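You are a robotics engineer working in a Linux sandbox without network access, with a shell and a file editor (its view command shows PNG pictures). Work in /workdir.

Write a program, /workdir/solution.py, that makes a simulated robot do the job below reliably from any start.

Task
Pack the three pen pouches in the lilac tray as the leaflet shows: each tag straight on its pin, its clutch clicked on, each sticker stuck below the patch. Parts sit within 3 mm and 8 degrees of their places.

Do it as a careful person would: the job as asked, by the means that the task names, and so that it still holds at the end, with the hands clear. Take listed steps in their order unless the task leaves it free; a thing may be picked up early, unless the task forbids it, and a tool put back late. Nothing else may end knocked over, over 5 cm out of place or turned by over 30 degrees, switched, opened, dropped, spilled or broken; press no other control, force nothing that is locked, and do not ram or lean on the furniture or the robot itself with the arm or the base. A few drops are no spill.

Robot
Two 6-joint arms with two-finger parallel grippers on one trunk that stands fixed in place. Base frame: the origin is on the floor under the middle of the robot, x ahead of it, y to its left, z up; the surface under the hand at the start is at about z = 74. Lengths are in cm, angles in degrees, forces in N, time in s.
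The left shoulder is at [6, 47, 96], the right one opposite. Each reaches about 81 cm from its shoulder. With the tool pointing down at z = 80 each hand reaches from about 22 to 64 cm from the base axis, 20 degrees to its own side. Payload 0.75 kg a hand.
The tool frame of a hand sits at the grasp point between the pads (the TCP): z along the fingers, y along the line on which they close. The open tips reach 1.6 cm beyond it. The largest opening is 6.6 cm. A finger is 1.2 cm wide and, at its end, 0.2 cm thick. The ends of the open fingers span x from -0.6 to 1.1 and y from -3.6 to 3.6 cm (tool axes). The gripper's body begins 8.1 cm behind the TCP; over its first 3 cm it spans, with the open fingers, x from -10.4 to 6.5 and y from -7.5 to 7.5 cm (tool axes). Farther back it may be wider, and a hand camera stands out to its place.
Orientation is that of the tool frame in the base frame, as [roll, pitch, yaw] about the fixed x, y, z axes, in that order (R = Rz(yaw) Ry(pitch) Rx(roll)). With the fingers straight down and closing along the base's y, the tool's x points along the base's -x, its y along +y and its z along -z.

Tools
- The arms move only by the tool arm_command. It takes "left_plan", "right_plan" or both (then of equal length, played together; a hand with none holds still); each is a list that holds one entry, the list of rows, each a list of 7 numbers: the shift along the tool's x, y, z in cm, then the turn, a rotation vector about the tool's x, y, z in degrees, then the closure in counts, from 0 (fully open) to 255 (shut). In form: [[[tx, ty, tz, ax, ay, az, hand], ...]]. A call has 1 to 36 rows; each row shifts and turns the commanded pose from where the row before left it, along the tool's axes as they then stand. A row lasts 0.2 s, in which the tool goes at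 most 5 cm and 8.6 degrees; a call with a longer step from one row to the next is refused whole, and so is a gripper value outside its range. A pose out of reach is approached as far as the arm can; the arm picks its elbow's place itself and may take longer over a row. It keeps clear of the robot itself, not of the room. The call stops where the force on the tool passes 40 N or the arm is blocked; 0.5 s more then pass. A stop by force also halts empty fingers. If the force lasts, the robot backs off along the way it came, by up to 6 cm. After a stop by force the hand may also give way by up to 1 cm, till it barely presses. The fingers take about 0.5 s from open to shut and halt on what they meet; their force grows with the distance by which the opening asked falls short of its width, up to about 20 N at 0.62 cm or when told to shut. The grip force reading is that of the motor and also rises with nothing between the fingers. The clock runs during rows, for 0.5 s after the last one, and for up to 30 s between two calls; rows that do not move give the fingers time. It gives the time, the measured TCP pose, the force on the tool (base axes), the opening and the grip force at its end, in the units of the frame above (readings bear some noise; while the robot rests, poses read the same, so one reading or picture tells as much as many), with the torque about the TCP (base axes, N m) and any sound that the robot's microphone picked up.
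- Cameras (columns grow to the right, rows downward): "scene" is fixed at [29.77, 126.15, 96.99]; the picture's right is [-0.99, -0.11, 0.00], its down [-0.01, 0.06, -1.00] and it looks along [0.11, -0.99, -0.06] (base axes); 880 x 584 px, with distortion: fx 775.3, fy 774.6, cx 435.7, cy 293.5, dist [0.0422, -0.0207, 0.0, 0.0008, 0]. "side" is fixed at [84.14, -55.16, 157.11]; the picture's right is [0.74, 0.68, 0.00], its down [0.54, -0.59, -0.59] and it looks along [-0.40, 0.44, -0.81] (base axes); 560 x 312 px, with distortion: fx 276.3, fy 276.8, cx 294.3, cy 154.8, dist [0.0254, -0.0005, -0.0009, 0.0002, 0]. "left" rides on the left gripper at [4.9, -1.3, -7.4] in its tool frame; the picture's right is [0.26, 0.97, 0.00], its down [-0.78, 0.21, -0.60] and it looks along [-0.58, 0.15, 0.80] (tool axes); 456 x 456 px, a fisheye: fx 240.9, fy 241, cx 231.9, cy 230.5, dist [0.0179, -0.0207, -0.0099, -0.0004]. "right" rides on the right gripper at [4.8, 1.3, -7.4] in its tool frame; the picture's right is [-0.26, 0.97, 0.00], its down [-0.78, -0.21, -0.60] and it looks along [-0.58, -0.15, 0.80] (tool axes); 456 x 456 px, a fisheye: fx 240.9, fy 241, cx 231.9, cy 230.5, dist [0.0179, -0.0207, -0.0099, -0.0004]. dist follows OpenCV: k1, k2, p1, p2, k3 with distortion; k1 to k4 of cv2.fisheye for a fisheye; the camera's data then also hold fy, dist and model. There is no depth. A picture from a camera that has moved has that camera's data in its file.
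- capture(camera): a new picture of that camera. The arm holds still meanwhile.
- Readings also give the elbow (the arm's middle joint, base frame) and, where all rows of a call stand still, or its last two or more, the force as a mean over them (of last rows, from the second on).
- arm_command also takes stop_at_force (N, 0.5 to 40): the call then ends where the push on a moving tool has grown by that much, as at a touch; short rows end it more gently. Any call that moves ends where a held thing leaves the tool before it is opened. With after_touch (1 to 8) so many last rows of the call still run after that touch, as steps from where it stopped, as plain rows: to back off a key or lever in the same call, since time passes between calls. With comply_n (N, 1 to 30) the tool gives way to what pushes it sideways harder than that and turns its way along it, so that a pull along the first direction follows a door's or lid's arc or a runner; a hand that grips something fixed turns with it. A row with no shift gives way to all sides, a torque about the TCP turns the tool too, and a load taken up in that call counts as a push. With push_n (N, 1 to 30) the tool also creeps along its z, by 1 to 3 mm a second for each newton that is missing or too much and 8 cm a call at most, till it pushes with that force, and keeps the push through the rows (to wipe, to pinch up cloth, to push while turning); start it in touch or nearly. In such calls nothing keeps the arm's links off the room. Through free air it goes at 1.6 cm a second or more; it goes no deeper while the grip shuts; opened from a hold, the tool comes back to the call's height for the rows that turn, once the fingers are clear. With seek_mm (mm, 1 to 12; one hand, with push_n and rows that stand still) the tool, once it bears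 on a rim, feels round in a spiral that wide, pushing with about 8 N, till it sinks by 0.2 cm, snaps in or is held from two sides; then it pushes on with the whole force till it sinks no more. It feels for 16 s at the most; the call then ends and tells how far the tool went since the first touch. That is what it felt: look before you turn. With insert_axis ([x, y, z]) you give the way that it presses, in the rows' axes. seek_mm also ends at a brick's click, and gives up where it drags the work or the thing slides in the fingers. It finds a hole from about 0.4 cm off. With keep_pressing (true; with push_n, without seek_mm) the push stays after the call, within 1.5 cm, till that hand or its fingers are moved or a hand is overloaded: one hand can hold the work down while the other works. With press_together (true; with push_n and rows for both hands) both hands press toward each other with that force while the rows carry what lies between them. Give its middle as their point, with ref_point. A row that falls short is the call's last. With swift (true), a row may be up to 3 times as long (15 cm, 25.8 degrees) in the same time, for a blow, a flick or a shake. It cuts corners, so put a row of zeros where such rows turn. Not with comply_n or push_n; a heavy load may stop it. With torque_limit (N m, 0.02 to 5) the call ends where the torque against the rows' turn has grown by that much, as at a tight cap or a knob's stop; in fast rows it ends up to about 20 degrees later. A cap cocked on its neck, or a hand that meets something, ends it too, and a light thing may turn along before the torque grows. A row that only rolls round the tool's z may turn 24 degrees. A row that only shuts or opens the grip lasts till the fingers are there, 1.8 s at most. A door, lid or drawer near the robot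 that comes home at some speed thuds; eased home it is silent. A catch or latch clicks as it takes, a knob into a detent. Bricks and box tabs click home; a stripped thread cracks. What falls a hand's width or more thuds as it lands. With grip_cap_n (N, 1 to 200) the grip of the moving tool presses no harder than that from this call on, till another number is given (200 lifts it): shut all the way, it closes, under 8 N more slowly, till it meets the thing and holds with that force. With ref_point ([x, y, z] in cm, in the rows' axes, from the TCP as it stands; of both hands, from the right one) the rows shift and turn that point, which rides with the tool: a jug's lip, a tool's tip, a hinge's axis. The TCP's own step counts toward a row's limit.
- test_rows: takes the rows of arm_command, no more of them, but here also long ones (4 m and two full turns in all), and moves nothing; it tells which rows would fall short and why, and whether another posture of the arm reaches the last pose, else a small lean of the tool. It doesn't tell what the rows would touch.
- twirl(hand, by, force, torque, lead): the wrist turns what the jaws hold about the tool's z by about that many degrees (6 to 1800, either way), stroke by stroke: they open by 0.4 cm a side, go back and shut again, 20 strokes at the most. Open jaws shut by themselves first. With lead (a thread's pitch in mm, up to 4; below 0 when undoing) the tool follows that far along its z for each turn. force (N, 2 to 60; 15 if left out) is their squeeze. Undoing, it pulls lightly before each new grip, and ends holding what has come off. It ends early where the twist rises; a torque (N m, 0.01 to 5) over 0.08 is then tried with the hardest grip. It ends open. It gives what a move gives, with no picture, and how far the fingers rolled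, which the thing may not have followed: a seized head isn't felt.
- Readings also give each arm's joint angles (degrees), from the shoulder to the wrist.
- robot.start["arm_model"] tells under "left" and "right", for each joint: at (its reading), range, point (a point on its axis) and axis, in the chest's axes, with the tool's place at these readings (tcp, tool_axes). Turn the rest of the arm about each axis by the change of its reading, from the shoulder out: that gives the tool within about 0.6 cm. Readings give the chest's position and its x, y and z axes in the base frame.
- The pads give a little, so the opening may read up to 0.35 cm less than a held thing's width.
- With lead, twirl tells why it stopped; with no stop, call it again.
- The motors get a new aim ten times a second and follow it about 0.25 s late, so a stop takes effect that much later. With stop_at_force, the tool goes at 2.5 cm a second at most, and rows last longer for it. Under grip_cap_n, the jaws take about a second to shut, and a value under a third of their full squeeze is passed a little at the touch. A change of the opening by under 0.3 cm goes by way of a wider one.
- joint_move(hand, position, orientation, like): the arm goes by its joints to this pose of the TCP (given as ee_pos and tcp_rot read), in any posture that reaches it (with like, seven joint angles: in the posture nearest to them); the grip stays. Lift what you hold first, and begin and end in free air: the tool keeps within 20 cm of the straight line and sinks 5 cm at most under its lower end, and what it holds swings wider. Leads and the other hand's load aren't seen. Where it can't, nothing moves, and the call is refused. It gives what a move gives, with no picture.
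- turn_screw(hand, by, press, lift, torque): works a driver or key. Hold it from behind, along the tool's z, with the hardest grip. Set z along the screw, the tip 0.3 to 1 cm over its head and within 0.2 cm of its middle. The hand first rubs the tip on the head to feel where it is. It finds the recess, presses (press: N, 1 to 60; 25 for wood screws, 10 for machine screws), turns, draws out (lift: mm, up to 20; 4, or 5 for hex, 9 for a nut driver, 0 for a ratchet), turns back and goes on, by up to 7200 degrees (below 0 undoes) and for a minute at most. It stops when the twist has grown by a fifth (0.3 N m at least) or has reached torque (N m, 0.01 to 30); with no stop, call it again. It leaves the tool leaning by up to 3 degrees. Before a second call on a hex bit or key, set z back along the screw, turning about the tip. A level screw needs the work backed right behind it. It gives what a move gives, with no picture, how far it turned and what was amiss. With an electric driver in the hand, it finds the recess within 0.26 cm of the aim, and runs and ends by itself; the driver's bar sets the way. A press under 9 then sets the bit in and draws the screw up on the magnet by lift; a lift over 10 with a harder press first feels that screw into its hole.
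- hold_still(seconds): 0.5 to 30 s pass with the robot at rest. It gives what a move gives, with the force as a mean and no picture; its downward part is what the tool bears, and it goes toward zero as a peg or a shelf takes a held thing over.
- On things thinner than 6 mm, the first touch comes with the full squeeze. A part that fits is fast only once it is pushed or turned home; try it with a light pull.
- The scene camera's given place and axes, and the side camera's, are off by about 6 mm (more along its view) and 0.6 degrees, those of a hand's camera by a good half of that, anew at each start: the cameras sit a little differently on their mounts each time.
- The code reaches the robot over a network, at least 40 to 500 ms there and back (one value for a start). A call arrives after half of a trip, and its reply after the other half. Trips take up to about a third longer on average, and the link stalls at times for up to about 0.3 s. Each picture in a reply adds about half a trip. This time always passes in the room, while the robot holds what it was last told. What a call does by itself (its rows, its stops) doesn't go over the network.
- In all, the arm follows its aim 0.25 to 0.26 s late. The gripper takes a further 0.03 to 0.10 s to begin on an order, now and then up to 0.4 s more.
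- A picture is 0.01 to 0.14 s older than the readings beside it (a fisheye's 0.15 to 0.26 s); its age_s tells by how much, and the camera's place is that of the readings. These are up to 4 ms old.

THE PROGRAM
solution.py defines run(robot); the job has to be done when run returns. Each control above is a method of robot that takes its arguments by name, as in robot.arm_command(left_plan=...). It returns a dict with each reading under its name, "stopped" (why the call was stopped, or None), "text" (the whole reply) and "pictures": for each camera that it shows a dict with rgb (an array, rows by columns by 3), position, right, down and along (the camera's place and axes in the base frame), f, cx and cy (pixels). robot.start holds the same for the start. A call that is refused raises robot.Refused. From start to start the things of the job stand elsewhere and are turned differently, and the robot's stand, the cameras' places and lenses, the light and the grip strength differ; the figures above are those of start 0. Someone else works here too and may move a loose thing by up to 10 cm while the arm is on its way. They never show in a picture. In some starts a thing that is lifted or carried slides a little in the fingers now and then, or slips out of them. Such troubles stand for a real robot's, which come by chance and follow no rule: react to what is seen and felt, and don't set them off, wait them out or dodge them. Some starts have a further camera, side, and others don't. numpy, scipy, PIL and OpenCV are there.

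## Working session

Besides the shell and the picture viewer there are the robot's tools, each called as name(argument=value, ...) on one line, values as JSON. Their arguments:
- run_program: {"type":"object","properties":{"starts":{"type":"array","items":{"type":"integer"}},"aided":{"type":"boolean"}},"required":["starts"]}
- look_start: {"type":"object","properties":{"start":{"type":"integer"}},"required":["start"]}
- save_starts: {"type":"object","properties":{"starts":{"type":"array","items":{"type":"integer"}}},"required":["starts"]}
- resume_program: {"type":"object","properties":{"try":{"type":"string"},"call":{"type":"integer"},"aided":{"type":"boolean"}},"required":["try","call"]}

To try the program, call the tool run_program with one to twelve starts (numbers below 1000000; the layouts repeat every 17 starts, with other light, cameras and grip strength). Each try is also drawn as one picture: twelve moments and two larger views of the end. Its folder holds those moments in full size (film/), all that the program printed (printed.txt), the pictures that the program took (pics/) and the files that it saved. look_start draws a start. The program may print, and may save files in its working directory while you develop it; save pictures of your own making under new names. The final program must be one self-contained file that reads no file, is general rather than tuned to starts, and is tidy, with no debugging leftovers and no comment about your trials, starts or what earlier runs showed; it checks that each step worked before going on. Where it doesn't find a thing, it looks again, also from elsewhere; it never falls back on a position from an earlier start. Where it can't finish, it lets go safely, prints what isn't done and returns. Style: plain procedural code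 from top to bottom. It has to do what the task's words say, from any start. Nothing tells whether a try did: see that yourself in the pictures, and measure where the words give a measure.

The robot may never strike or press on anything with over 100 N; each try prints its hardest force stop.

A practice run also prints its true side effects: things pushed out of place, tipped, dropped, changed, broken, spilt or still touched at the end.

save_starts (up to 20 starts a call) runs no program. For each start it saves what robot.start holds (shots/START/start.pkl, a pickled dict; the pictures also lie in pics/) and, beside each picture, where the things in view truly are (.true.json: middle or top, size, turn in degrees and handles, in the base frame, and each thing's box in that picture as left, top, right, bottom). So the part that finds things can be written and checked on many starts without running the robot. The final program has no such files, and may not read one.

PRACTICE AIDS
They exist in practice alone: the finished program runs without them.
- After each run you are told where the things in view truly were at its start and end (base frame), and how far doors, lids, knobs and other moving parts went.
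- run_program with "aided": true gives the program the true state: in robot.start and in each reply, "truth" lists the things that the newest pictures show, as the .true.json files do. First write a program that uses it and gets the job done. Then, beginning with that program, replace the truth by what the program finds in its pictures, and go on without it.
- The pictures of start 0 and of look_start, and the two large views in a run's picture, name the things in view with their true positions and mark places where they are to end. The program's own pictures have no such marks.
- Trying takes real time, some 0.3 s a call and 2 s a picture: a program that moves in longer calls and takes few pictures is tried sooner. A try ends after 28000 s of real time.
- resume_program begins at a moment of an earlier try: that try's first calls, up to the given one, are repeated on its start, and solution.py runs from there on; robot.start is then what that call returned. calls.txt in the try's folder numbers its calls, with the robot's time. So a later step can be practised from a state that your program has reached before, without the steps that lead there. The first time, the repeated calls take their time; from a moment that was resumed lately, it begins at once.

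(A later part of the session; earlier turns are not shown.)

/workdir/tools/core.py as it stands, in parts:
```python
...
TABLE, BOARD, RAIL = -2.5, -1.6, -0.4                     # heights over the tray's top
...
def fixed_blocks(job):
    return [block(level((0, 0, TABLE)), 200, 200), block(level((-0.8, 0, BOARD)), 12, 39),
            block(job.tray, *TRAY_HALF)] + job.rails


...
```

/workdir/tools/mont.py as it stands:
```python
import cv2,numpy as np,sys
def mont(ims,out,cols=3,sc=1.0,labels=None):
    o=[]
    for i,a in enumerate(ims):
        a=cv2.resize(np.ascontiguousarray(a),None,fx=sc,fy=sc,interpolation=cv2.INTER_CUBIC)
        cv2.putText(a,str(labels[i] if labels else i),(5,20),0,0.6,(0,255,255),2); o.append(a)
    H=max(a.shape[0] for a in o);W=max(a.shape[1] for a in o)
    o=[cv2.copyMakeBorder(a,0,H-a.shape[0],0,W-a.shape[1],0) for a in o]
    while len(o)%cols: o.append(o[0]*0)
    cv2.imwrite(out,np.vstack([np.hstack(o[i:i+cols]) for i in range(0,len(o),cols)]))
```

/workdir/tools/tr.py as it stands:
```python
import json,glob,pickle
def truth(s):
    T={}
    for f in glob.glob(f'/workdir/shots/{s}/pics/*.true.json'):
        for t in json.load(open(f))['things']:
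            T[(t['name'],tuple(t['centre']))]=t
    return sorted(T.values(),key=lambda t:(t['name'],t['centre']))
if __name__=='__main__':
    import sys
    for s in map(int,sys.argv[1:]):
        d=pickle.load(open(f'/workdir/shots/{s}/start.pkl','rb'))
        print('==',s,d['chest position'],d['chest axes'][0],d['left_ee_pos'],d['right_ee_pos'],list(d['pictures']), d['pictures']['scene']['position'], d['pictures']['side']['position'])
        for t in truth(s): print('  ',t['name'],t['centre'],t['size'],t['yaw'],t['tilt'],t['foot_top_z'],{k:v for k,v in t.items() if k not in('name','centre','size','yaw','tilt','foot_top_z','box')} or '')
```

```bash
cd /workdir && cat src/50_tray.py src/60_things.py src/69_tmp.py tools/t23.py tools/dev.py tools/build.sh
```

```text
# ---------------------------------------------------------------- the tray and the arms' calibration

TRAY_HOLES = np.array([(1.8 * k, y, 0) for y in (4, -4) for k in range(-4, 5)])
HOLE_EDGES = np.vstack([outline(circle(*hole, 0.425), 0.33, -1) for hole in TRAY_HOLES])
TRAY_EDGES = np.vstack([HOLE_EDGES, outline(oblong(0, 0, 0, *TRAY_HALF, 1.2), 0.8)])


def search_tray(view, near, reach):
    """The pose at which the two rows of dark holes fit best within reach of a place, or None."""
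    cell = 0.12
    rgb, valid, places = plan_view(view, level(near), reach + 10, reach + 10, cell)
    light = np.log(rgb.mean(axis=2) + 10)
    dark = np.clip(blurred(light, 0.6 / cell) - blurred(light, 0.25 / cell), -0.05, 0.1) * valid
    dark *= blurred(rgb[..., 2] - rgb[..., 1], 0.8 / cell) > -8
    dark = blurred(dark, 0.15 / cell)
    between = np.array([(1.8 * k + 0.9, y, 0) for y in (4, -4) for k in range(-4, 4)])
    beyond = np.array([(x, y, 0) for x in (9, -9) for y in (4, -4)])
    marks = np.vstack([TRAY_HOLES, between, beyond])
    signs = np.repeat([1, -1, -1], [len(TRAY_HOLES), len(between), len(beyond)])
    size, rim, best = len(dark), round(10 / cell), (0, None)
    for yaw in np.arange(-10, 10.1, 2) * DEG:
        for scale in (0.9, 0.95, 1, 1.05, 1.1):
            offsets = np.round(scale * marks @ about_z(yaw).T / cell).astype(int).clip(-rim, rim) + rim
            score = sum(sign * dark[i:size - 2 * rim + i, j:size - 2 * rim + j] for sign, (i, j, _) in zip(signs, offsets))
            i, j = np.unravel_index(np.argmax(score), score.shape)
            if score[i, j] > best[0]:
                eye = view.pose[:3, 3]
                best = score[i, j], level(eye + (places[i + rim, j + rim] - eye) / scale, yaw)
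    return best[1]


def fit_tray(view, guess):
    """The tray's pose near a guess, if both its holes and its rim are found there."""
    spread, fits = [1, 1, 1, 0.08, 0.08, 0.08], []
    for slip in (0, -1.8, 1.8, -3.6, 3.6):
        fit = fit_outline(view, view.grey, guess @ frame((slip, 0, 0)), HOLE_EDGES, spread, (4, 3, 2))
        fits.append(fit_outline(view, view.grey, fit.pose, TRAY_EDGES, spread, (4, 2, 2)))
    fit = max(fits, key=lambda fit: fit.good.sum())
    rim = slice(len(HOLE_EDGES), None)
    return fit if fit.seen > 0.55 and fit.share > 0.7 and fit.good[rim].sum() > 0.7 * fit.visible[rim].sum() > 20 else None


def add_sighting(view, fit):
    doubt = 4 * fit.covariance + np.diag([0.03] * 3 + [0.07 * DEG] * 3) ** 2
    view.arm.sightings.append((view.q, inverse(view.pose) @ fit.pose, np.linalg.inv(np.linalg.cholesky(doubt))))
    refit(view.arm)
    view.pose = camera_pose(view.arm, view.q)


def refit(arm):
    """Choose the arm's errors so that its views agree on where the tray and its own fingertips are."""
    def misses(errors):
        fingers = ((arm.mount @ twist(errors[MOUNT]) @ arm.tips)[:3, 3] - FINGERTIP) / 0.04
        return np.concatenate([errors / ERROR_SPREAD, fingers * arm.fingers_seen]
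                              + [weight @ six_of(camera_pose(arm, q, errors) @ seen) for q, seen, weight in arm.sightings])

    arm.errors = least_squares(misses, arm.errors, loss="soft_l1", f_scale=2, x_scale=ERROR_SPREAD, max_nfev=15).x
    if not arm.fingers_seen:
        arm.tips = inverse(arm.mount @ twist(arm.errors[MOUNT])) @ frame(FINGERTIP)


def find_tray(job):
    """Look over the table till the tray is seen, and put the world's origin on it."""
    arm = job.arms["right"]
    for place in np.array([(0, 0, 0), (-2, -16, 0), (-2, 14, 0), (6, -8, 0), (-10, 0, 0)]):
        travel(job, arm, backed(pointing(place, heading(arm, place) / 2, 25 * DEG), 18))
        view = look(arm)
        guess = search_tray(view, place, 18)
        fit = None if guess is None else fit_tray(view, guess)
        if fit:
            for each in job.arms.values():
                each.base = shifted(each.base, -fit.pose[:3, 3] * (1, 1, 0))
            return True
    return False


def calibrate(job, arm, count=9):
    """Look at the tray from postures that differ as much as they can."""
    choices, views = [], []
    for yaw, pitch, roll in product(range(-75, 76, 25), range(0, 61, 15), (-20, 0, 20)):
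        axes = pointing(ORIGIN, yaw * DEG, pitch * DEG) @ frame(rotation=about_x(roll * DEG))
        for distance in range(11, 40, 2):
            tip = backed(axes, distance)
            if tip[2, 3] > 9 and ease_of(arm, tip) > 12:
                choices.append((tip, distance))
                break
    nearest = min(distance for _, distance in choices)
    tips = [tip for tip, distance in choices if distance <= nearest + 7]
    joints = np.array([joints_for(arm, tip) for tip in tips]) * (2, 2, 2, 1, 1, 0.5)
    gaps = -np.linalg.norm(joints - joints.mean(axis=0), axis=1)
    for attempt in range(2 * count):
        pick = np.argmax(gaps)
        spans = np.linalg.norm(joints - joints[pick], axis=1)
        gaps = np.minimum(gaps, spans) if attempt else spans
        travel(job, arm, tips[pick])
        view = look(arm)
        guess = search_tray(view, ORIGIN, 6) if len(arm.sightings) < 4 else np.eye(4)
        fit = None if guess is None else fit_tray(view, guess)
        if fit:
            add_sighting(view, fit)
        views.append(view)
        if len(arm.sightings) >= count:
            break
    locate_fingers(arm, views)
    refit(arm)
    return len(arm.sightings) >= 3


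def new_job(robot):
    arms = {hand: new_arm(robot, hand) for hand in HANDS}
    return SimpleNamespace(arms=arms, working=arms["left"], carried=None, tray=np.eye(4), rails=[], things=[])


# ---------------------------------------------------------------- the things' shapes

# A pouch's, tag's or sticker's frame lies in the middle of its top, with x toward the pin or the hole.
# A clutch's frame lies in its middle, with z toward its dome.
POCKETS = {"red": -8.0, "blue": 0.0, "black": 8.0}
POUCH_HALF, POUCH_HEIGHT, PIN_HEIGHT = (8.25, 2.6), 3.2, 0.92
PIN_AT, PATCH_AT, STICKER_AT = 6.2, -0.4, -5.1
HOLE_AT, TAG_THICKNESS, STICKER_THICKNESS = 1.28, 0.1, 0.3
FOOT = np.array([0, 0, -0.65])

POUCH_HULL = np.vstack([oblong(0, 0, z, POUCH_HALF[0] - inset, POUCH_HALF[1] - inset, 1.5 - inset)[1::3]
                        for inset, drop in ((0.7, 0), (0.43, 0.05), (0.2, 0.2), (0.05, 0.43), (0, 0.7))
                        for z in (-drop, drop - POUCH_HEIGHT)])
TAG_HULL = np.vstack([oblong(0, 0, z, 2.73, 2.43, 0.9)[1::3] for z in (0, -TAG_THICKNESS)])
STICKER_HULL = np.vstack([circle(0, 0, z, 1.7)[::2] for z in (-0.03, -STICKER_THICKNESS)])
CLUTCH_HULL = np.vstack([circle(*FOOT, 0.75)] + [circle(0, 0, 0.65 - 0.2 * part ** 2, 0.75 * part) for part in (0.3, 0.6, 0.8, 1)])


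def free_arcs(discs, spacing, sign, holes=()):
    """The outline of a union of discs, without what lies in the holes."""
    rows = np.vstack([outline(circle(x, y, 0, radius), spacing, sign) for x, y, radius in discs])
    for x, y, radius in (*discs, *holes):
        rows = rows[np.hypot(rows[:, 0] - x, rows[:, 1] - y) > radius - 0.01]
    return rows


def both_edges(lines, half_width):
    """The two edges of dark lines."""
    across = half_width * lines[:, 3:] @ about_z(np.pi / 2).T
    return np.vstack([np.hstack([lines[:, :3] + sign * across, sign * lines[:, 3:]]) for sign in (1, -1)])


def leaf_lines():
    """The lines round a tag's four leaves."""
    leaf = np.vstack([(1.2, 0.56, 0), circle(2.03, 1.09, 0, 0.52)[np.r_[54:72, 0:18]],
                      circle(1.53, 1.75, 0, 0.52)[np.r_[70:72, 0:35]], (0.86, 1.15, 0)])
    lines = np.vstack([outline(leaf * (sx, sy, 1), 0.2, sx * sy) for sx in (1, -1) for sy in (1, -1)])
    return lines[np.hypot(lines[:, 0], lines[:, 1]) > 1.8]


PATCH_EDGES = outline(oblong(PATCH_AT, 0, 0, 1.75, 1.75, 0.02), 0.2)
DISC_EDGES = free_arcs([(0, 0, 1.58)], 0.14, -1)
MOON, MOON_BITE = (0.22, 0.06, 0.73), (0.42, -0.28, 0.62)
TAG_PRINT = np.vstack([free_arcs([(0, 0, 1.6)], 0.14, -1, [(HOLE_AT, 0, 0.45)]),
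                       free_arcs([MOON], 0.12, 1, [(*MOON_BITE[:2], 0.72)]),
                       [row for row in free_arcs([MOON_BITE], 0.12, -1) if np.hypot(*(row[:2] - MOON[:2])) < 0.6]])
TAG_EDGES = np.vstack([both_edges(leaf_lines(), 0.05), TAG_PRINT])
STICKER_RINGS = np.vstack([free_arcs([(0, 0, 0.92)], 0.14, 1), free_arcs([(0, 0, 1.56)], 0.14, -1)])


# ---------------------------------------------------------------- seeing the things

def floor_under(job, place):
    """The height of what a small thing would lie on there."""
    x, y, _ = apply(inverse(job.tray), place)
    if abs(x) < 8.4 and min(abs(y - middle) for middle in POCKETS.values()) < 2.75:
        tops = [POCKET_FLOOR]
    else:
        tops = [each.pose[2, 3] for each in fixed_blocks(job) if (np.abs(apply(each.into, place)) < each.half)[:2].all()]
    return max(tops + [pouch.pose[2, 3] for pouch in things_of(job, POUCH)
                       if (np.abs(apply(inverse(pouch.pose), place))[:2] < POUCH_HALF).all()])


def fit_patch(view, guess, reach=1.0, tilt=0.005):
    """A pouch's pose from its white patch alone."""
    seeds = seek_outline(view, view.green, guess, PATCH_EDGES, reach, np.arange(-8, 9, 4) * DEG)
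    fits = [fit_outline(view, view.green, seed, PATCH_EDGES, [0.5, 0.5, 0.5, tilt, tilt, 0.1], (5, 3, 2, 2)) for _, seed in seeds[:2]]
    fits = [fit for fit in fits if fit.share > 0.7 and fit.seen * fit.share > 0.5]
    return max(fits, key=lambda fit: fit.good.sum()).pose if fits else None


def fit_whole_pouch(view, seed, turns):
    """A pouch's pose round a patch; the body's outline tells which way it lies."""
    spread = [0.5, 0.5, 0.8, 0.15, 0.1, 0.1]
    patch = fit_outline(view, view.green, seed, PATCH_EDGES, spread, (4, 3, 2))
    if patch.share < 0.6 or patch.seen < 0.6:
        return None
    fits = []
    for turn in turns:
        pose = patch.pose @ level((PATCH_AT, 0, 0), turn * DEG) @ frame((-PATCH_AT, 0, 0))
        for reaches in ((5, 3), (3, 2)):
            edges = np.vstack([PATCH_EDGES, silhouette(view, pose, POUCH_HULL, 0.3, -1)])
            fit = fit_outline(view, view.green, pose, edges, spread, reaches, 5)
            pose = fit.pose
        fits.append(fit)
    fit, body = max(fits, key=lambda fit: fit.good.sum()), slice(len(PATCH_EDGES), None)
    sound = fit.good[:len(PATCH_EDGES)].mean() > 0.5 and fit.good[body].sum() > 0.5 * fit.visible[body].sum() > 25
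    return fit.pose if sound and tilt_of(fit.pose) < 40 * DEG else None


def see_pouch(job, view, guess):
    seeds = seek_outline(view, view.green, guess, PATCH_EDGES, 2, np.arange(-15, 16, 5) * DEG, 0.08)
    return fit_whole_pouch(view, seeds[0][1], (0, 180)) if seeds else None


def colour_of(view, pose):
    """A pouch's colour, from the least glaring parts of its top held against the white of its patch."""
    body, patch = (np.vstack([rgb[valid] for rgb, valid, _ in (plan_view(view, pose @ frame((x, 0, 0)), *half, 0.2) for x in places)])
                   for places, half in (((4.5, -4.5), (2.5, 1.7)), ((PATCH_AT,), (1.5, 1.5))))
    red, _, blue = (np.median(body[np.argsort(body[:, 1])[:len(body) // 2 + 1]], axis=0) + 15) / np.percentile(patch, 75, axis=0)
    return "red" if red > 1.35 * blue else "blue" if blue > 1.35 * red else "black"


def see_tag(job, view, guess, yaws=np.arange(-20, 21, 4) * DEG, reach=1.2):
    fits = []
    for _, seed in seek_outline(view, view.grey, guess, TAG_PRINT, reach, yaws)[:1]:
        for _ in range(2):
            rough = fit_outline(view, view.grey, seed, TAG_PRINT, [0.5, 0.5, 0.6, 0.2, 0.25, 0.15], (6, 4, 2), 5)
            seeds = seek_outline(view, view.grey, rough.pose, TAG_EDGES, 0.2, np.arange(-9, 10, 3) * DEG)
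            seed = seeds[0][1] if seeds else rough.pose
            fits.append(fit_outline(view, view.grey, seed, TAG_EDGES, [0.3, 0.3, 0.3, 0.1, 0.1, 0.1], (4, 2, 2), 5))
            seed = fits[-1].pose
    fits = [fit for fit in fits if fit.share > 0.72 and fit.seen > 0.55]
    return min(fits, key=lambda fit: fit.miss).pose if fits else None


def ring_profile(view, pose, radii):
    """The brightness round a sticker, degree by degree, less its mean."""
    angles = np.arange(360) * DEG
    pixels = project(view, apply(pose, np.multiply.outer(radii, np.stack([np.cos(angles), np.sin(angles), 0 * angles], axis=1))))
    light, valid = np.log(sample(view.grey, pixels) + 5).mean(axis=0), sample(view.clear, pixels).min(axis=0) > 0.9
    return (light - light[valid].sum() / max(valid.sum(), 1)) * valid


def see_sticker(job, view, guess, reach=1.2):
    """A sticker's pose; its eight spokes give the turn nearest to the guess."""
    for _, seed in seek_outline(view, view.grey, guess, STICKER_RINGS, reach)[:2]:
        fit = fit_outline(view, view.grey, seed, STICKER_RINGS, [0.5, 0.5, 0.5, 0.1, 0.1, 0], (4, 3, 2, 2), 5)
        if fit.share > 0.75 and fit.seen > 0.6:
            spokes = -ring_profile(view, fit.pose, np.linspace(0.35, 0.62, 5)) @ np.exp(8j * np.arange(360) * DEG)
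            return fit.pose @ level(ORIGIN, np.angle(spokes) / 8)
    return None


def fit_clutch(view, pose, spread, rounds=((8, 4), (3, 2))):
    bare = altered(view, clear=view.lens)
    for reaches in rounds:
        fit = fit_outline(bare, view.yellow, pose, silhouette(view, pose, CLUTCH_HULL, 0.08), spread, reaches, 1.5)
        pose = fit.pose
    return fit


def clutch_pose(place, tilt, yaw=0.0):
    """A clutch whose dome is tipped from upright by tilt toward the heading yaw."""
    return frame(place, about_z(yaw) @ about_y(tilt))


def yellow_blobs(job, view):
    """The middles of the yellow things of a clutch's size."""
    red, green, blue = np.moveaxis(blurred(view.rgb, 0.8) + 1, 2, 0)
    mask = np.uint8((blue < 0.56 * green) & (green > 0.68 * red) & (green < 0.98 * red) & (green > 35) & (view.lens > 0))
    places = []
    for contour in cv2.findContours(cv2.morphologyEx(mask, cv2.MORPH_CLOSE, np.ones((3, 3))), cv2.RETR_EXTERNAL, cv2.CHAIN_APPROX_NONE)[0]:
        if len(contour) < 12:
            continue
        moments = cv2.moments(cv2.convexHull(contour))
        if not moments["m00"]:
            continue
        middle = np.array([moments["m10"], moments["m01"]]) / moments["m00"]
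        options = [(abs(floor_under(job, place) - floor) > 0.3, -floor, place) for floor in (2.0, 0, BOARD, POCKET_FLOOR, TABLE)
                   for place in [on_level(view, middle, floor + 0.7)]]
        afloat, _, place = min(options, key=lambda option: option[:2])
        place = options[-1][2] if afloat else place
        width = view.focal[0] * 1.65 / np.linalg.norm(place - view.pose[:3, 3])
        sides = np.array(cv2.minAreaRect(contour)[1]) + 1
        if 0.6 * width < sides.min() and sides.max() < 1.6 * width and sample(view.clear, middle) > 0.9:
            places.append(place)
    return places


def hole_contrast(view, pose):
    """How much darker the middle of a clutch's foot looks than the ring round it."""
    middle, ring = (sample(view.grey, project(view, apply(pose, circle(*FOOT, radius)))) for radius in (0.08, 0.47))
    return 1 - middle.mean() / (np.percentile(ring, 25) + 1)


def see_clutch(job, view, guess):
    """A clutch's pose near a guess: upright, upside down or on its side."""
    places = [place for place in yellow_blobs(job, view) if np.linalg.norm(place - guess[:3, 3]) < 3]
    if not places:
        return None
    place, options = min(places, key=lambda place: np.linalg.norm(place - guess[:3, 3])), []
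    for tilt, yaw in [(0, 0), (180, 0)] + [(90, yaw) for yaw in range(0, 360, 30)]:
        middle = on_level(view, project(view, place), place[2] + (0.05 if tilt == 90 else -0.05))
        spread = [0.01, 0.3, 0.3, 0.25, 0.01, 0] if tilt == 90 else [0.3, 0.3, 0.01, 0.01, 0.01, 0]
        fit = fit_clutch(view, clutch_pose(middle, tilt * DEG, yaw * DEG), spread)
        sight = view.pose[:3, 3] - middle
        facing, hole = -fit.pose[:3, 2] @ sight / np.linalg.norm(sight), hole_contrast(view, fit.pose)
        evidence = 0 if facing < 0.3 else 0.5 if hole < 0.25 else -0.5
        options.append((fit.miss + evidence - 0.1 * (fit.pose[:3, 2] @ guess[:3, 2] > 0.8), fit))
    fit = min(options, key=lambda option: option[0])[1]
    return fit.pose if fit.share > 0.6 else None


def spot_things(job, view):
    """The kind and pose of everything that a picture shows on the table."""
    eye = view.pose[:3, 3]
    reach = min(28, 1.5 * eye[2] + 3)
    found = [(CLUTCH, level(place)) for place in yellow_blobs(job, view)]
    for score, seed in seek_outline(view, view.green, level((*eye[:2], 1.4)), PATCH_EDGES, reach, np.arange(0, 90, 10) * DEG, 0.14)[:6]:
        if score > 0.4:
            found.append((POUCH, fit_whole_pouch(view, seed, (0, 90, 180, 270))))
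    for score, seed in seek_outline(view, view.grey, level((*eye[:2], -0.3)), DISC_EDGES, reach, cell=0.12)[:9]:
        if score > 0.3:
            tag = see_tag(job, view, seed, np.arange(0, 360, 10) * DEG, 0.3)
            found.append((STICKER, see_sticker(job, view, seed, 0.3)) if tag is None else (TAG, tag))
    return [(kind, pose) for kind, pose in found if pose is not None and TABLE - 1 < pose[2, 3] < 6
            and (WORK_AREA[0] - 3 < pose[:2, 3]).all() and (pose[:2, 3] < WORK_AREA[1] + 3).all()
            and np.hypot(*(pose[:2, 3] - eye[:2])) < 1.3 * reach]


POUCH,TAG,STICKER,CLUTCH=[SimpleNamespace(name=n) for n in('pouch','tag','sticker','clutch')]
def things_of(job,kind): return []
from show import *; from dev import *
import time
job=SimpleNamespace(tray=np.eye(4),rails=[],things=[])
for run in sys.argv[1:]:
    L=pickle.load(open(f'runs/{run}/log.pkl','rb'))
    allT={}
    for n,v,p in L:
        for t in p['truth']: allT[(t['name'],tuple(np.round(t['centre'])))]=t
    for k,(n,v,p) in enumerate(L):
        if n=='cal' and k%9!=8 or k==0: continue
        v=unstrip(v);t0=time.time();F=spot_things(job,v);out=[]
        for kind,T in F:
            c=[t for t in allT.values() if kind.name in t['name'] and 'leaf' not in t['name']]
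            t=min(c,key=lambda t:np.linalg.norm(t['centre']-p['C']-T[:3,3]));e=T[:3,3]-(t['centre']-p['C'])
            top={'pouch':t['foot_top_z'][0]+3.2,'clutch':t['centre'][2]}.get(kind.name,t['foot_top_z'][1])-76.5
            dy=wrapped(yaw_of(T)-(t['yaw']+90)*DEG)/DEG if kind is not CLUTCH else 0
            s=f"{kind.name[0] if kind is not POUCH else colour_of(v,T)+':'+t['name'][:3]}({np.hypot(*e[:2]):.1f},{T[2,3]-top:.1f},{dy:.0f},t{tilt_of(T)/DEG:.0f})"
            if kind is CLUTCH and n=='clutch':
                K=see_clutch(job,v,T);s+=f"[{t['tilt']}:{None if K is None else (round(tilt_of(K)/DEG),K[:3,3]-(t['centre']-p['C']))}]"
            out.append(s)
        print(k,n,f'{time.time()-t0:.1f}s',' '.join(out))
from core import *
import core,pickle,copy
np.set_printoptions(precision=2,suppress=True,linewidth=200)
def strip(v):
    w=copy.copy(v);w.hand=v.arm.hand;w.tips=v.arm.tips.copy();w.mount=v.arm.mount.copy();w.arm=None;w.rgb=v.rgb.astype(np.uint8);w.grey=w.green=w.yellow=w.lens=None;w.clear=v.clear.astype(np.uint8);return w
def unstrip(w):
    w.rgb=w.rgb.astype(np.float32);r,g,b=np.moveaxis(255*(w.rgb/255)**1.9,2,0).copy();w.grey=(r+g+b)/3;w.green=g;w.yellow=(r+g)/2-3*b;i,j=np.indices(g.shape);w.lens=np.float32(np.hypot(j-w.centre[0],i-w.centre[1])<1.02*w.focal[0]);w.lens[:3]=w.lens[-3:]=w.lens[:,:3]=w.lens[:,-3:]=0;w.clear=w.clear.astype(np.float32);return w
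def save_arms(arms,path):
    pickle.dump({h:{k:v for k,v in vars(a).items() if k not in('robot','other','reply')} for h,a in arms.items()},open(path,'wb'))
def load_arms(robot,path):
    arms={h:SimpleNamespace(robot=robot,**d) for h,d in pickle.load(open(path,'rb')).items()}
    return arms
def truth(r,name=''):
    T=r['truth'];out={}
    if isinstance(T,dict): T=[t for v in T.values() for t in (v['things'] if isinstance(v,dict) else v)]
    for t in T:
        if name in t['name']: out[(t['name'],tuple(t['centre']))]=t
    return list(out.values())
C0=np.array([43.3,-12.5,76.5])
class Lab:
    def __init__(s,robot,path,c=C0):
        s.robot=robot;s.arms=load_arms(robot,path);s.log=[];s.c=np.array(c)
    def shot(s,a,name,*names,info=None):
        r=s.robot.capture(camera=a.hand);v=view_of(a,r['pictures'][a.hand]);T=[]
        for n in names:
            for t in truth(r,n):
                T.append(t);print('   T',t['name'],np.array(t['centre'])-s.c,{k:t[k] for k in t if k not in('name','centre','box','size')})
        s.log.append((name,strip(v),dict(info=info,truth=truth(r) if 'truth' in r else None)));return v
    def say(s,a,name):
        T=tip_pose(a);r=a.reply
        extra=[l for l in r['text'].split('\n') if not l.startswith(('left','right','chest','time_s'))]
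        print(name,'tip',T[:3,3],'lead',(a.aim-a.q)/DEG,'F',a.force,'open',a.opening,'ff',r[a.hand+'_finger_force'],r['stopped'],extra)
    def end(s):
        pickle.dump(s.log,open('log.pkl','wb'));save_arms(s.arms,'arms.pkl')
class Counted:
    def __init__(s,robot,count): s.r=robot;s.n=count;s.states={};s.replies={};s.arms=None;s.start=robot.start;s.Refused=robot.Refused;s.extra=lambda:None
    def keep(s):
        if s.arms: s.states[s.n]=pickle.dumps({h:{k:v for k,v in vars(a).items() if k not in('robot','other','reply')} for h,a in s.arms.items()})
    def __getattr__(s,name):
        f=getattr(s.r,name)
        def g(**k):
            s.keep();s.n+=1;r=f(**k);s.replies[s.n]={k:v for k,v in r.items() if k not in('pictures','truth')};return r
        return g
class Lab2(Lab):
    def __init__(s,robot,run,call,c=C0):
        import os
        s.robot=Counted(robot,call);s.log=[];s.c=np.array(c);p=f'/workdir/runs/{run}/'
        D=pickle.loads(pickle.load(open(p+'states.pkl','rb'))[call]) if os.path.exists(p+'states.pkl') else pickle.load(open(p+'arms.pkl','rb'))
        s.arms={h:SimpleNamespace(robot=s.robot,**d) for h,d in D.items()};s.robot.arms=s.arms
        for a in s.arms.values():
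            if not hasattr(a,'meant'): a.meant=tip_pose(a)[:3,:3]
    def shot(s,a,name,*names,info=None,near=None):
        r=s.robot.capture(camera=a.hand);v=view_of(a,r['pictures'][a.hand]);near=tip_pose(a)[:3,3] if near is None else near
        for n in names:
            T=[t for t in truth(r,n) if 'leaflet' not in t['name']]
            if not T: print('   T no',n);continue
            t=min(T,key=lambda t:np.linalg.norm(t['centre']-s.c-near));print('   T',n,np.array(t['centre'])-s.c,'yaw',t['yaw']+90,'tilt',t['tilt'],np.array(t['foot_top_z'])-76.5)
        s.log.append((name,strip(v),dict(info=info,truth=truth(r) if 'truth' in r else None)));return v
    def say(s,a,name):
        T=tip_pose(a);r=a.reply
        extra=[l for l in r['text'].split('\n') if not l.startswith(('left','right','chest','time_s'))]
        print(s.robot.n,name,T[:3,3],'lead',np.round((a.aim-a.q)/DEG,1),'F',np.round(a.force,1),'o',a.opening,r['stopped'] or '',extra or '')
    def end(s):
        s.robot.keep();pickle.dump(s.log,open('log.pkl','wb'));pickle.dump(s.robot.states,open('states.pkl','wb'));pickle.dump(s.robot.replies,open('replies.pkl','wb'));print('calls',s.robot.n)
def S(T): return six_of(T)*[1,1,1,57.3,57.3,57.3]
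def patch(v,T=level((0,0,2))):
    r=seek_outline(v,v.grey,T,PATCH_EDGES,1,np.arange(-4,5,2)*DEG)
    f=fit_outline(v,v.grey,r[0][1],PATCH_EDGES,[.5,.5,.5,.005,.005,.1],(4,2,2))
    if f.share<.9 or f.seen<.9: print('  patch',f.share,f.seen)
    return f.pose
def tagfit(v,T,tilt=.1):
    r=seek_outline(v,v.grey,T,TAG_EDGES,1,np.arange(-12,13,3)*DEG)
    f=fit_outline(v,v.grey,r[0][1],TAG_EDGES,[.5,.5,.3,tilt,tilt,.1],(4,2,2))
    if f.share<.75: print('  tag',f.share,f.seen)
    return f.pose
def clfit(v,T,spread=[.3,.3,.04,.02,.02,0]):
    w=copy.copy(v);w.clear=np.ones_like(v.clear);im=yellowness(v)
    for rs in((8,4),(3,2)):
        f=fit_outline(w,im,T,silhouette(v,T,CLUTCH_HULL),spread,rs,1.5);T=f.pose
    if f.share<.8: print('  clutch',f.share)
    return T
def stfit(v,T,spread=[.5,.5,.3,.05,.05,0]):
    r=seek_outline(v,v.grey,T,STICKER_EDGES,1)
    f=fit_outline(v,v.grey,r[0][1],STICKER_EDGES,spread,(4,2,2))
    if f.share<.85: print('  sticker',f.share,f.seen)
    return f.pose
def touch(a,low,point=(0,0,0),push=2.,step=.2):
    f0=a.force[2]
    for k in range(25):
        slide(a,(0,0,-step))
        if k==0: f0=max(f0,a.force[2]) if f0<0 else f0
        if a.force[2]>f0+push or apply(tip_pose(a),point)[2]<low: break
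    return apply(tip_pose(a),point)[2]
#!/bin/sh
cd /workdir; cat src/[0-9]*.py > tools/core.py
```

```bash
cd /workdir && cat tools/lay.py; python tools/lay.py 2>&1 | cut -c1-260 | head -120; cat tools/show.py tools/lg.py
```

```text
import sys;sys.path.insert(0,'/workdir/tools')
from tr import truth
import numpy as np,pickle
for s in range(17):
    T=truth(s);d=pickle.load(open(f'/workdir/shots/{s}/start.pkl','rb'))
    tr=[t for t in T if 'tray' in t['name']][0]
    print(s,'tray',tr['centre'][:2],tr['yaw']+90,'|',' '.join(f"{t['name'][:3]}({t['centre'][0]:.0f},{t['centre'][1]:.0f},{(t['yaw']+270)%360-180:.0f},t{t['tilt']})" for t in T if 'pouch' in t['name']),'|',' '.join(f"({t['centre'][0]:.0f},{t['centre'][1]:.0f},z{t['foot_top_z'][0]-76.5:.1f},t{t['tilt']})" for t in T if 'clutch' in t['name']),'|',[int(t['yaw']+90) for t in T if 'tag' in t['name']],[int(t['yaw']+90) for t in T if 'stick' in t['name']],sum(1 for t in T if 'tag' in t['name']), d['chest position'], 'side' in d['pictures'])
0 tray [43.3, -12.5] 0.0 | bla(42,14,2,t0) blu(42,6,-1,t0) red(47,30,7,t0) | (32,-48,z-1.6,t0) (46,-40,z-1.6,t0) (59,-53,z-2.5,t0) | [3, -4, 2] [0, 0, 0] 3 [0.01, -0.0, 95.99] True
1 tray [48.3, -12.5] 0.0 | bla(52,16,-17,t0) blu(48,6,-1,t0) red(48,28,157,t9) | (32,-35,z-2.5,t0) (34,-17,z-2.5,t0) (69,-33,z-2.5,t0) | [3, -4, 2] [0, 0, 0] 3 [-0.0, -0.01, 95.99] True
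2 tray [53.3, 2.5] 0.0 | bla(42,28,-176,t0) blu(65,28,12,t7) red(51,45,6,t0) | (35,-8,z-2.5,t0) (46,-41,z-2.5,t0) (63,-23,z-1.6,t0) | [3, -4, 2] [0, 0, 0] 3 [0.01, -0.0, 96.0] True
3 tray [48.3, -2.5] 0.0 | bla(47,24,2,t0) blu(48,16,-1,t0) red(40,35,-169,t0) | (32,11,z-2.5,t0) (36,-26,z-1.6,t0) | [3, -4, 2] [0, 0, 0] 3 [0.03, 0.0, 96.01] True
4 tray [53.3, -2.5] 0.0 | bla(50,27,179,t0) blu(52,16,-1,t0) red(58,36,-174,t0) | (37,-36,z-2.5,t0) (67,-16,z-2.5,t0) | [3, -4, 2] [0, 0, 0] 3 [-0.0, 0.0, 95.99] True
5 tray [43.3, 2.5] 0.0 | bla(32,29,4,t0) blu(42,20,-1,t0) red(52,36,-6,t0) | (28,-6,z-2.5,t180) (33,-46,z-2.5,t0) (51,-40,z-2.5,t180) | [3, -4, 2] [0, 0, 0] 3 [-0.02, -0.02, 96.01] True
6 tray [48.3, -17.5] 0.0 | bla(43,10,175,t0) blu(48,0,-1,t0) red(48,24,-59,t5) | (30,-27,z-2.5,t0) (35,-62,z-2.5,t0) (69,-31,z-2.5,t0) | [3, -4, 2] [0, 0, 0] 3 [0.0, -0.0, 96.02] True
7 tray [43.3, -7.5] 0.0 | bla(42,19,2,t0) blu(42,10,-1,t0) red(46,40,2,t0) | (30,-27,z-2.5,t0) (58,-30,z-2.5,t0) (63,-45,z-2.5,t0) | [3, -4, 2] [0, 0, 0] 3 [-0.03, 0.01, 96.0] True
8 tray [48.3, -2.5] 0.0 | bla(47,24,2,t0) blu(48,16,-1,t0) red(50,36,142,t0) | (32,-41,z-2.5,t0) (59,-20,z-1.6,t0) | [3, -4, 2] [0, 0, 0] 3 [-0.01, -0.0, 96.0] True
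9 tray [43.3, -17.5] 0.0 | bla(42,9,2,t0) blu(42,0,-1,t0) red(44,22,76,t6) | (27,-41,z-2.5,t0) (36,-63,z-2.5,t0) (54,-33,z-1.6,t0) | [3, -4, 2] [0, 0, 0] 3 [-0.02, 0.01, 96.01] True
10 tray [43.3, -27.5] 0.0 | bla(52,19,-5,t0) blu(31,-5,35,t0) red(50,1,-153,t0) | (28,-26,z-2.5,t0) (42,-70,z-2.5,t180) (56,-56,z-2.5,t0) | [3, -4, 2] [0, 0, 0] 3 [-0.01, -0.0, 96.02] True
11 tray [53.3, -2.5] 0.0 | bla(52,24,2,t0) blu(52,16,-1,t0) red(45,33,170,t0) | (36,-7,z-2.5,t0) (54,-45,z-2.5,t0) (68,-31,z-2.5,t0) | [3, -4, 2] [0, 0, 0] 3 [-0.02, -0.0, 96.0] True
12 tray [43.3, -7.5] 0.0 | bla(34,23,33,t0) blu(42,10,-1,t0) red(52,26,0,t0) | (31,-41,z-1.6,t0) (56,-32,z-2.8,t86) (58,-14,z-2.5,t0) | [3, -4, 2] [0, 0, 0] 3 [0.0, 0.0, 96.0] True
13 tray [43.3, -7.5] 0.0 | bla(42,19,2,t0) blu(53,11,173,t0) red(51,29,-158,t0) | (55,-36,z-2.5,t0) (58,-25,z-2.5,t0) (58,-43,z-2.5,t0) | [3, -4, 2] [0, 0, 0] 3 [0.01, -0.02, 96.0] True
14 tray [48.3, -12.5] 0.0 | bla(44,15,5,t0) blu(51,5,5,t0) red(49,27,149,t9) | (29,-40,z-2.5,t0) (60,-19,z-2.5,t0) (62,-24,z-2.5,t0) | [3, -4, 2] [0, 0, 0] 3 [-0.0, 0.01, 96.0] True
15 tray [43.3, -12.5] 0.0 | bla(37,33,155,t0) blu(45,7,-2,t0) red(49,20,171,t0) | (52,-39,z-1.6,t0) (57,-42,z-2.5,t0) (60,-32,z-2.5,t0) | [3, -4, 2, 3] [0, 0, 0] 4 [-0.0, -0.02, 96.02] True
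16 tray [43.3, -12.5] 0.0 | bla(36,18,-84,t0) blu(42,6,-1,t0) red(47,28,78,t6) | (31,-57,z-2.5,t0) (51,-27,z-1.6,t0) (58,-18,z-2.5,t0) | [3, -4, 2] [0, 0, 0] 3 [0.0, -0.0, 95.99] True
import sys;sys.path.insert(0,'/workdir/tools')
from core import *
from mont import mont
def draw(view,items,sc=2,gamma=0.7,crop=None):
    """items: (pose,edges or points,colour[,good])"""
    im=(255*(view.rgb/255)**gamma).astype(np.uint8)[...,::-1]
    im=cv2.resize(im,None,fx=sc,fy=sc,interpolation=cv2.INTER_CUBIC)
    for it in items:
        uv=(project(view,apply(it[0],np.asarray(it[1])[:,:3]))+0.5)*sc-0.5
        for k,p in enumerate(uv):
            c=it[2] if len(it)<4 or it[3][k] else (0,0,255)
            if abs(p).max()<5000: cv2.circle(im,(int(p[0]*16),int(p[1]*16)),14,c,-1,cv2.LINE_AA,4)
    if crop is not None:
        c,r=crop;c=np.clip(np.round(np.array(c)*sc).astype(int),r*sc,(456-r)*sc);im=im[c[1]-r*sc:c[1]+r*sc,c[0]-r*sc:c[0]+r*sc]
    return np.ascontiguousarray(im[::-1,::-1])
def flat(view,pose,hx,hy,cell,gamma=0.8):
    P=apply(pose,lattice(hx,hy,cell));uv=project(view,P).astype(np.float32)
    a=np.clip(cv2.remap(view.rgb,uv,None,cv2.INTER_CUBIC),0,255)
    return np.ascontiguousarray((255*(a/255)**gamma).astype(np.uint8)[::-1,::-1,::-1])
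class Fake:
    def __init__(s,start): s.start=start
from show import *; from dev import *
import sys
run=sys.argv[1];sel=sys.argv[2] if len(sys.argv)>2 else 'all'
r=int(sys.argv[3]) if len(sys.argv)>3 else 228
L=pickle.load(open(f'runs/{run}/log.pkl','rb'));o=[];lab=[]
if sel=='all': idx=range(len(L))
elif ':' in sel: idx=range(len(L))[slice(*[int(x) if x else None for x in sel.split(':')])]
elif sel[0].isdigit(): idx=[int(x) for x in sel.split(',')]
else: idx=[k for k,l in enumerate(L) if any(l[0].startswith(n) for n in sel.split(','))]
for k in idx:
    n,v,p=L[k];v=unstrip(v);c=project(v,apply(v.pose@v.tips,(0,0,1))) if r<228 else (228,228)
    o.append(cv2.resize(draw(v,[],3,0.75,(c,r)),(400,400),interpolation=cv2.INTER_AREA));lab.append(f"{k} {n} {p.get('call','')}")
n=len(o);mont(o,'v/a.png',3 if n<=6 else 4 if n<=12 else 6,1 if n<=6 else .9 if n<=12 else .65,lab)
```

View /workdir/start0/pics/000_side.png

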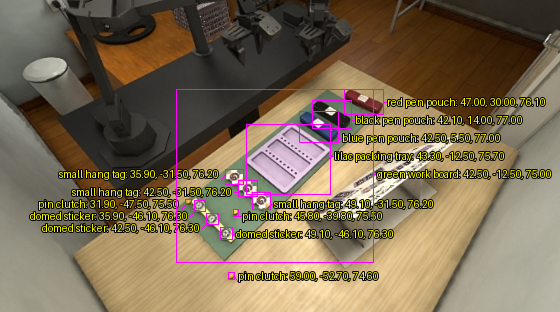

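```bash
cd /workdir && python - <<'E'
import re
p='src/60_things.py';s=open(p).read()
s=s.replace("tops = [each.pose[2, 3] for each in fixed_blocks(job) if","tops = [TABLE] + [each.pose[2, 3] for each in fixed_blocks(job) if")
open(p,'w').write(s)
E
sh tools/build.sh; cd /workdir; python tools/t23.py 034_start22 034_start27 2>&1 | cut -c1-330; python tools/lg.py 034_start22 all
```

```text
8 cal 0.8s s(14.6,-0.1,7,t2)
10 survey 0.8s c(0.2,0.1,0,t0) c(0.0,0.1,0,t0) s(0.6,-0.6,2,t4) s(0.4,-0.5,0,t2) s(0.6,-0.6,1,t3)
11 survey 0.8s c(0.3,0.1,0,t0) t(0.1,-0.2,0,t5) s(0.4,-0.5,1,t3)
12 survey 0.9s c(0.2,0.1,0,t0)
13 survey 0.9s c(0.2,0.1,0,t0) c(0.1,0.1,0,t0) c(0.2,0.1,0,t0) black:blu(31.8,-0.1,-89,t11) s(0.8,-0.9,-2,t2)
14 clutch 0.9s c(0.1,0.1,0,t0)[180:(180, array([-0.12, -0.13,  0.05]))] c(0.2,0.1,0,t0)[0:(1, array([-0.04, -0.16,  0.05]))]
15 clutch 0.9s c(0.0,0.1,0,t0)[180:(180, array([-0.06, -0.06,  0.05]))] t(0.1,-0.1,0,t1)
16 clutch 0.9s c(0.1,0.1,0,t0)[180:(180, array([-0.07, -0.03,  0.06]))]
17 clutch 0.8s c(0.1,0.1,0,t0)[180:(180, array([-0.05, -0.05,  0.05]))]
18 clutch 0.9s c(0.0,0.1,0,t0)[180:(180, array([-0.04, -0.09,  0.06]))]
19 clutch 0.6s c(0.1,0.1,0,t0)[180:(179, array([-0.01, -0.11,  0.05]))] s(0.1,0.0,0,t0)
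20 clutch 0.5s c(0.2,0.1,0,t0)[180:(180, array([ 0.01, -0.1 ,  0.05]))]
21 clutch 0.9s c(0.1,0.1,0,t0)[180:(179, array([-0.01, -0.13,  0.05]))] s(0.1,-0.1,-0,t1)
22 clutch 0.8s c(0.1,0.1,0,t0)[180:(180, array([-0.02, -0.08,  0.06]))] s(0.1,0.0,-0,t1)
26 cal 0.9s blue:blu(0.8,0.5,1,t3) s(14.7,-0.1,1,t1) s(14.6,-0.2,-5,t1)
32 survey 0.9s blue:blu(0.0,0.1,0,t0) red:red(0.0,0.0,1,t1)
33 survey 0.9s blue:blu(0.1,0.2,-0,t1) black:bla(0.0,0.2,0,t2) red:red(0.6,-0.2,-180,t1)
34 survey 0.9s red:red(0.2,-0.2,1,t2) black:bla(0.0,0.0,0,t1) black:red(7.1,-0.3,-91,t3)
35 survey 0.8s red:red(0.1,-0.1,0,t5)
36 pouch 0.8s blue:blu(0.1,-0.1,0,t1) black:bla(0.0,0.1,-0,t1)
37 pouch 0.8s red:red(0.6,0.6,1,t2) blue:blu(0.0,0.0,-0,t1)
38 pouch 0.8s red:red(0.0,0.0,1,t1)
8 cal 0.8s c(0.3,0.1,0,t0) black:blu(24.6,0.2,59,t7)
10 survey 0.9s c(0.0,0.1,0,t0) c(0.1,0.1,0,t0) s(0.5,-0.5,-0,t3) s(0.4,-0.4,-1,t3)
11 survey 0.8s c(0.1,0.1,0,t0) c(0.2,0.1,0,t0) t(0.0,-0.2,-1,t5) s(0.3,-0.5,-0,t3) s(0.4,-0.7,0,t2)
12 survey 0.8s c(0.1,0.1,0,t0) c(0.1,0.1,0,t0) s(0.2,-0.7,1,t2)
13 survey 0.9s c(0.1,0.1,0,t0) s(0.5,-1.0,1,t2)
14 clutch 0.8s c(0.0,0.1,0,t0)[0:(1, array([0.03, 0.03, 0.05]))]
15 clutch 0.8s c(0.1,0.1,0,t0)[0:None] s(0.0,-0.0,-0,t0)
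16 clutch 0.9s c(0.1,0.1,0,t0)[180:(179, array([0.08, 0.01, 0.04]))] s(0.0,-0.0,-0,t0)
17 clutch 0.4s c(0.1,0.1,0,t0)[180:(179, array([0.08, 0.  , 0.04]))] s(0.0,-0.0,-0,t1)
18 clutch 0.9s c(1.5,1.0,0,t0)[0:None] c(0.1,0.1,0,t0)[180:(180, array([0.03, 0.02, 0.05]))] s(0.0,0.0,-0,t0) s(0.3,-0.2,-0,t1)
26 cal 0.8s 
28 survey 0.8s red:red(0.0,0.1,0,t2) black:blu(20.5,0.1,-22,t15)
29 survey 0.8s red:red(0.0,-0.0,0,t0) blue:blu(0.0,0.0,0,t2)
30 survey 0.8s red:red(1.7,-1.3,179,t4) black:bla(0.1,0.0,-1,t1)
31 survey 0.8s black:bla(0.1,0.2,-0,t1)
32 pouch 0.8s black:bla(0.1,0.2,-0,t1)
33 pouch 0.8s red:red(0.2,-0.1,1,t0) blue:blu(0.0,-0.1,0,t1)
34 pouch 0.8s red:red(0.0,0.0,-0,t1)
```

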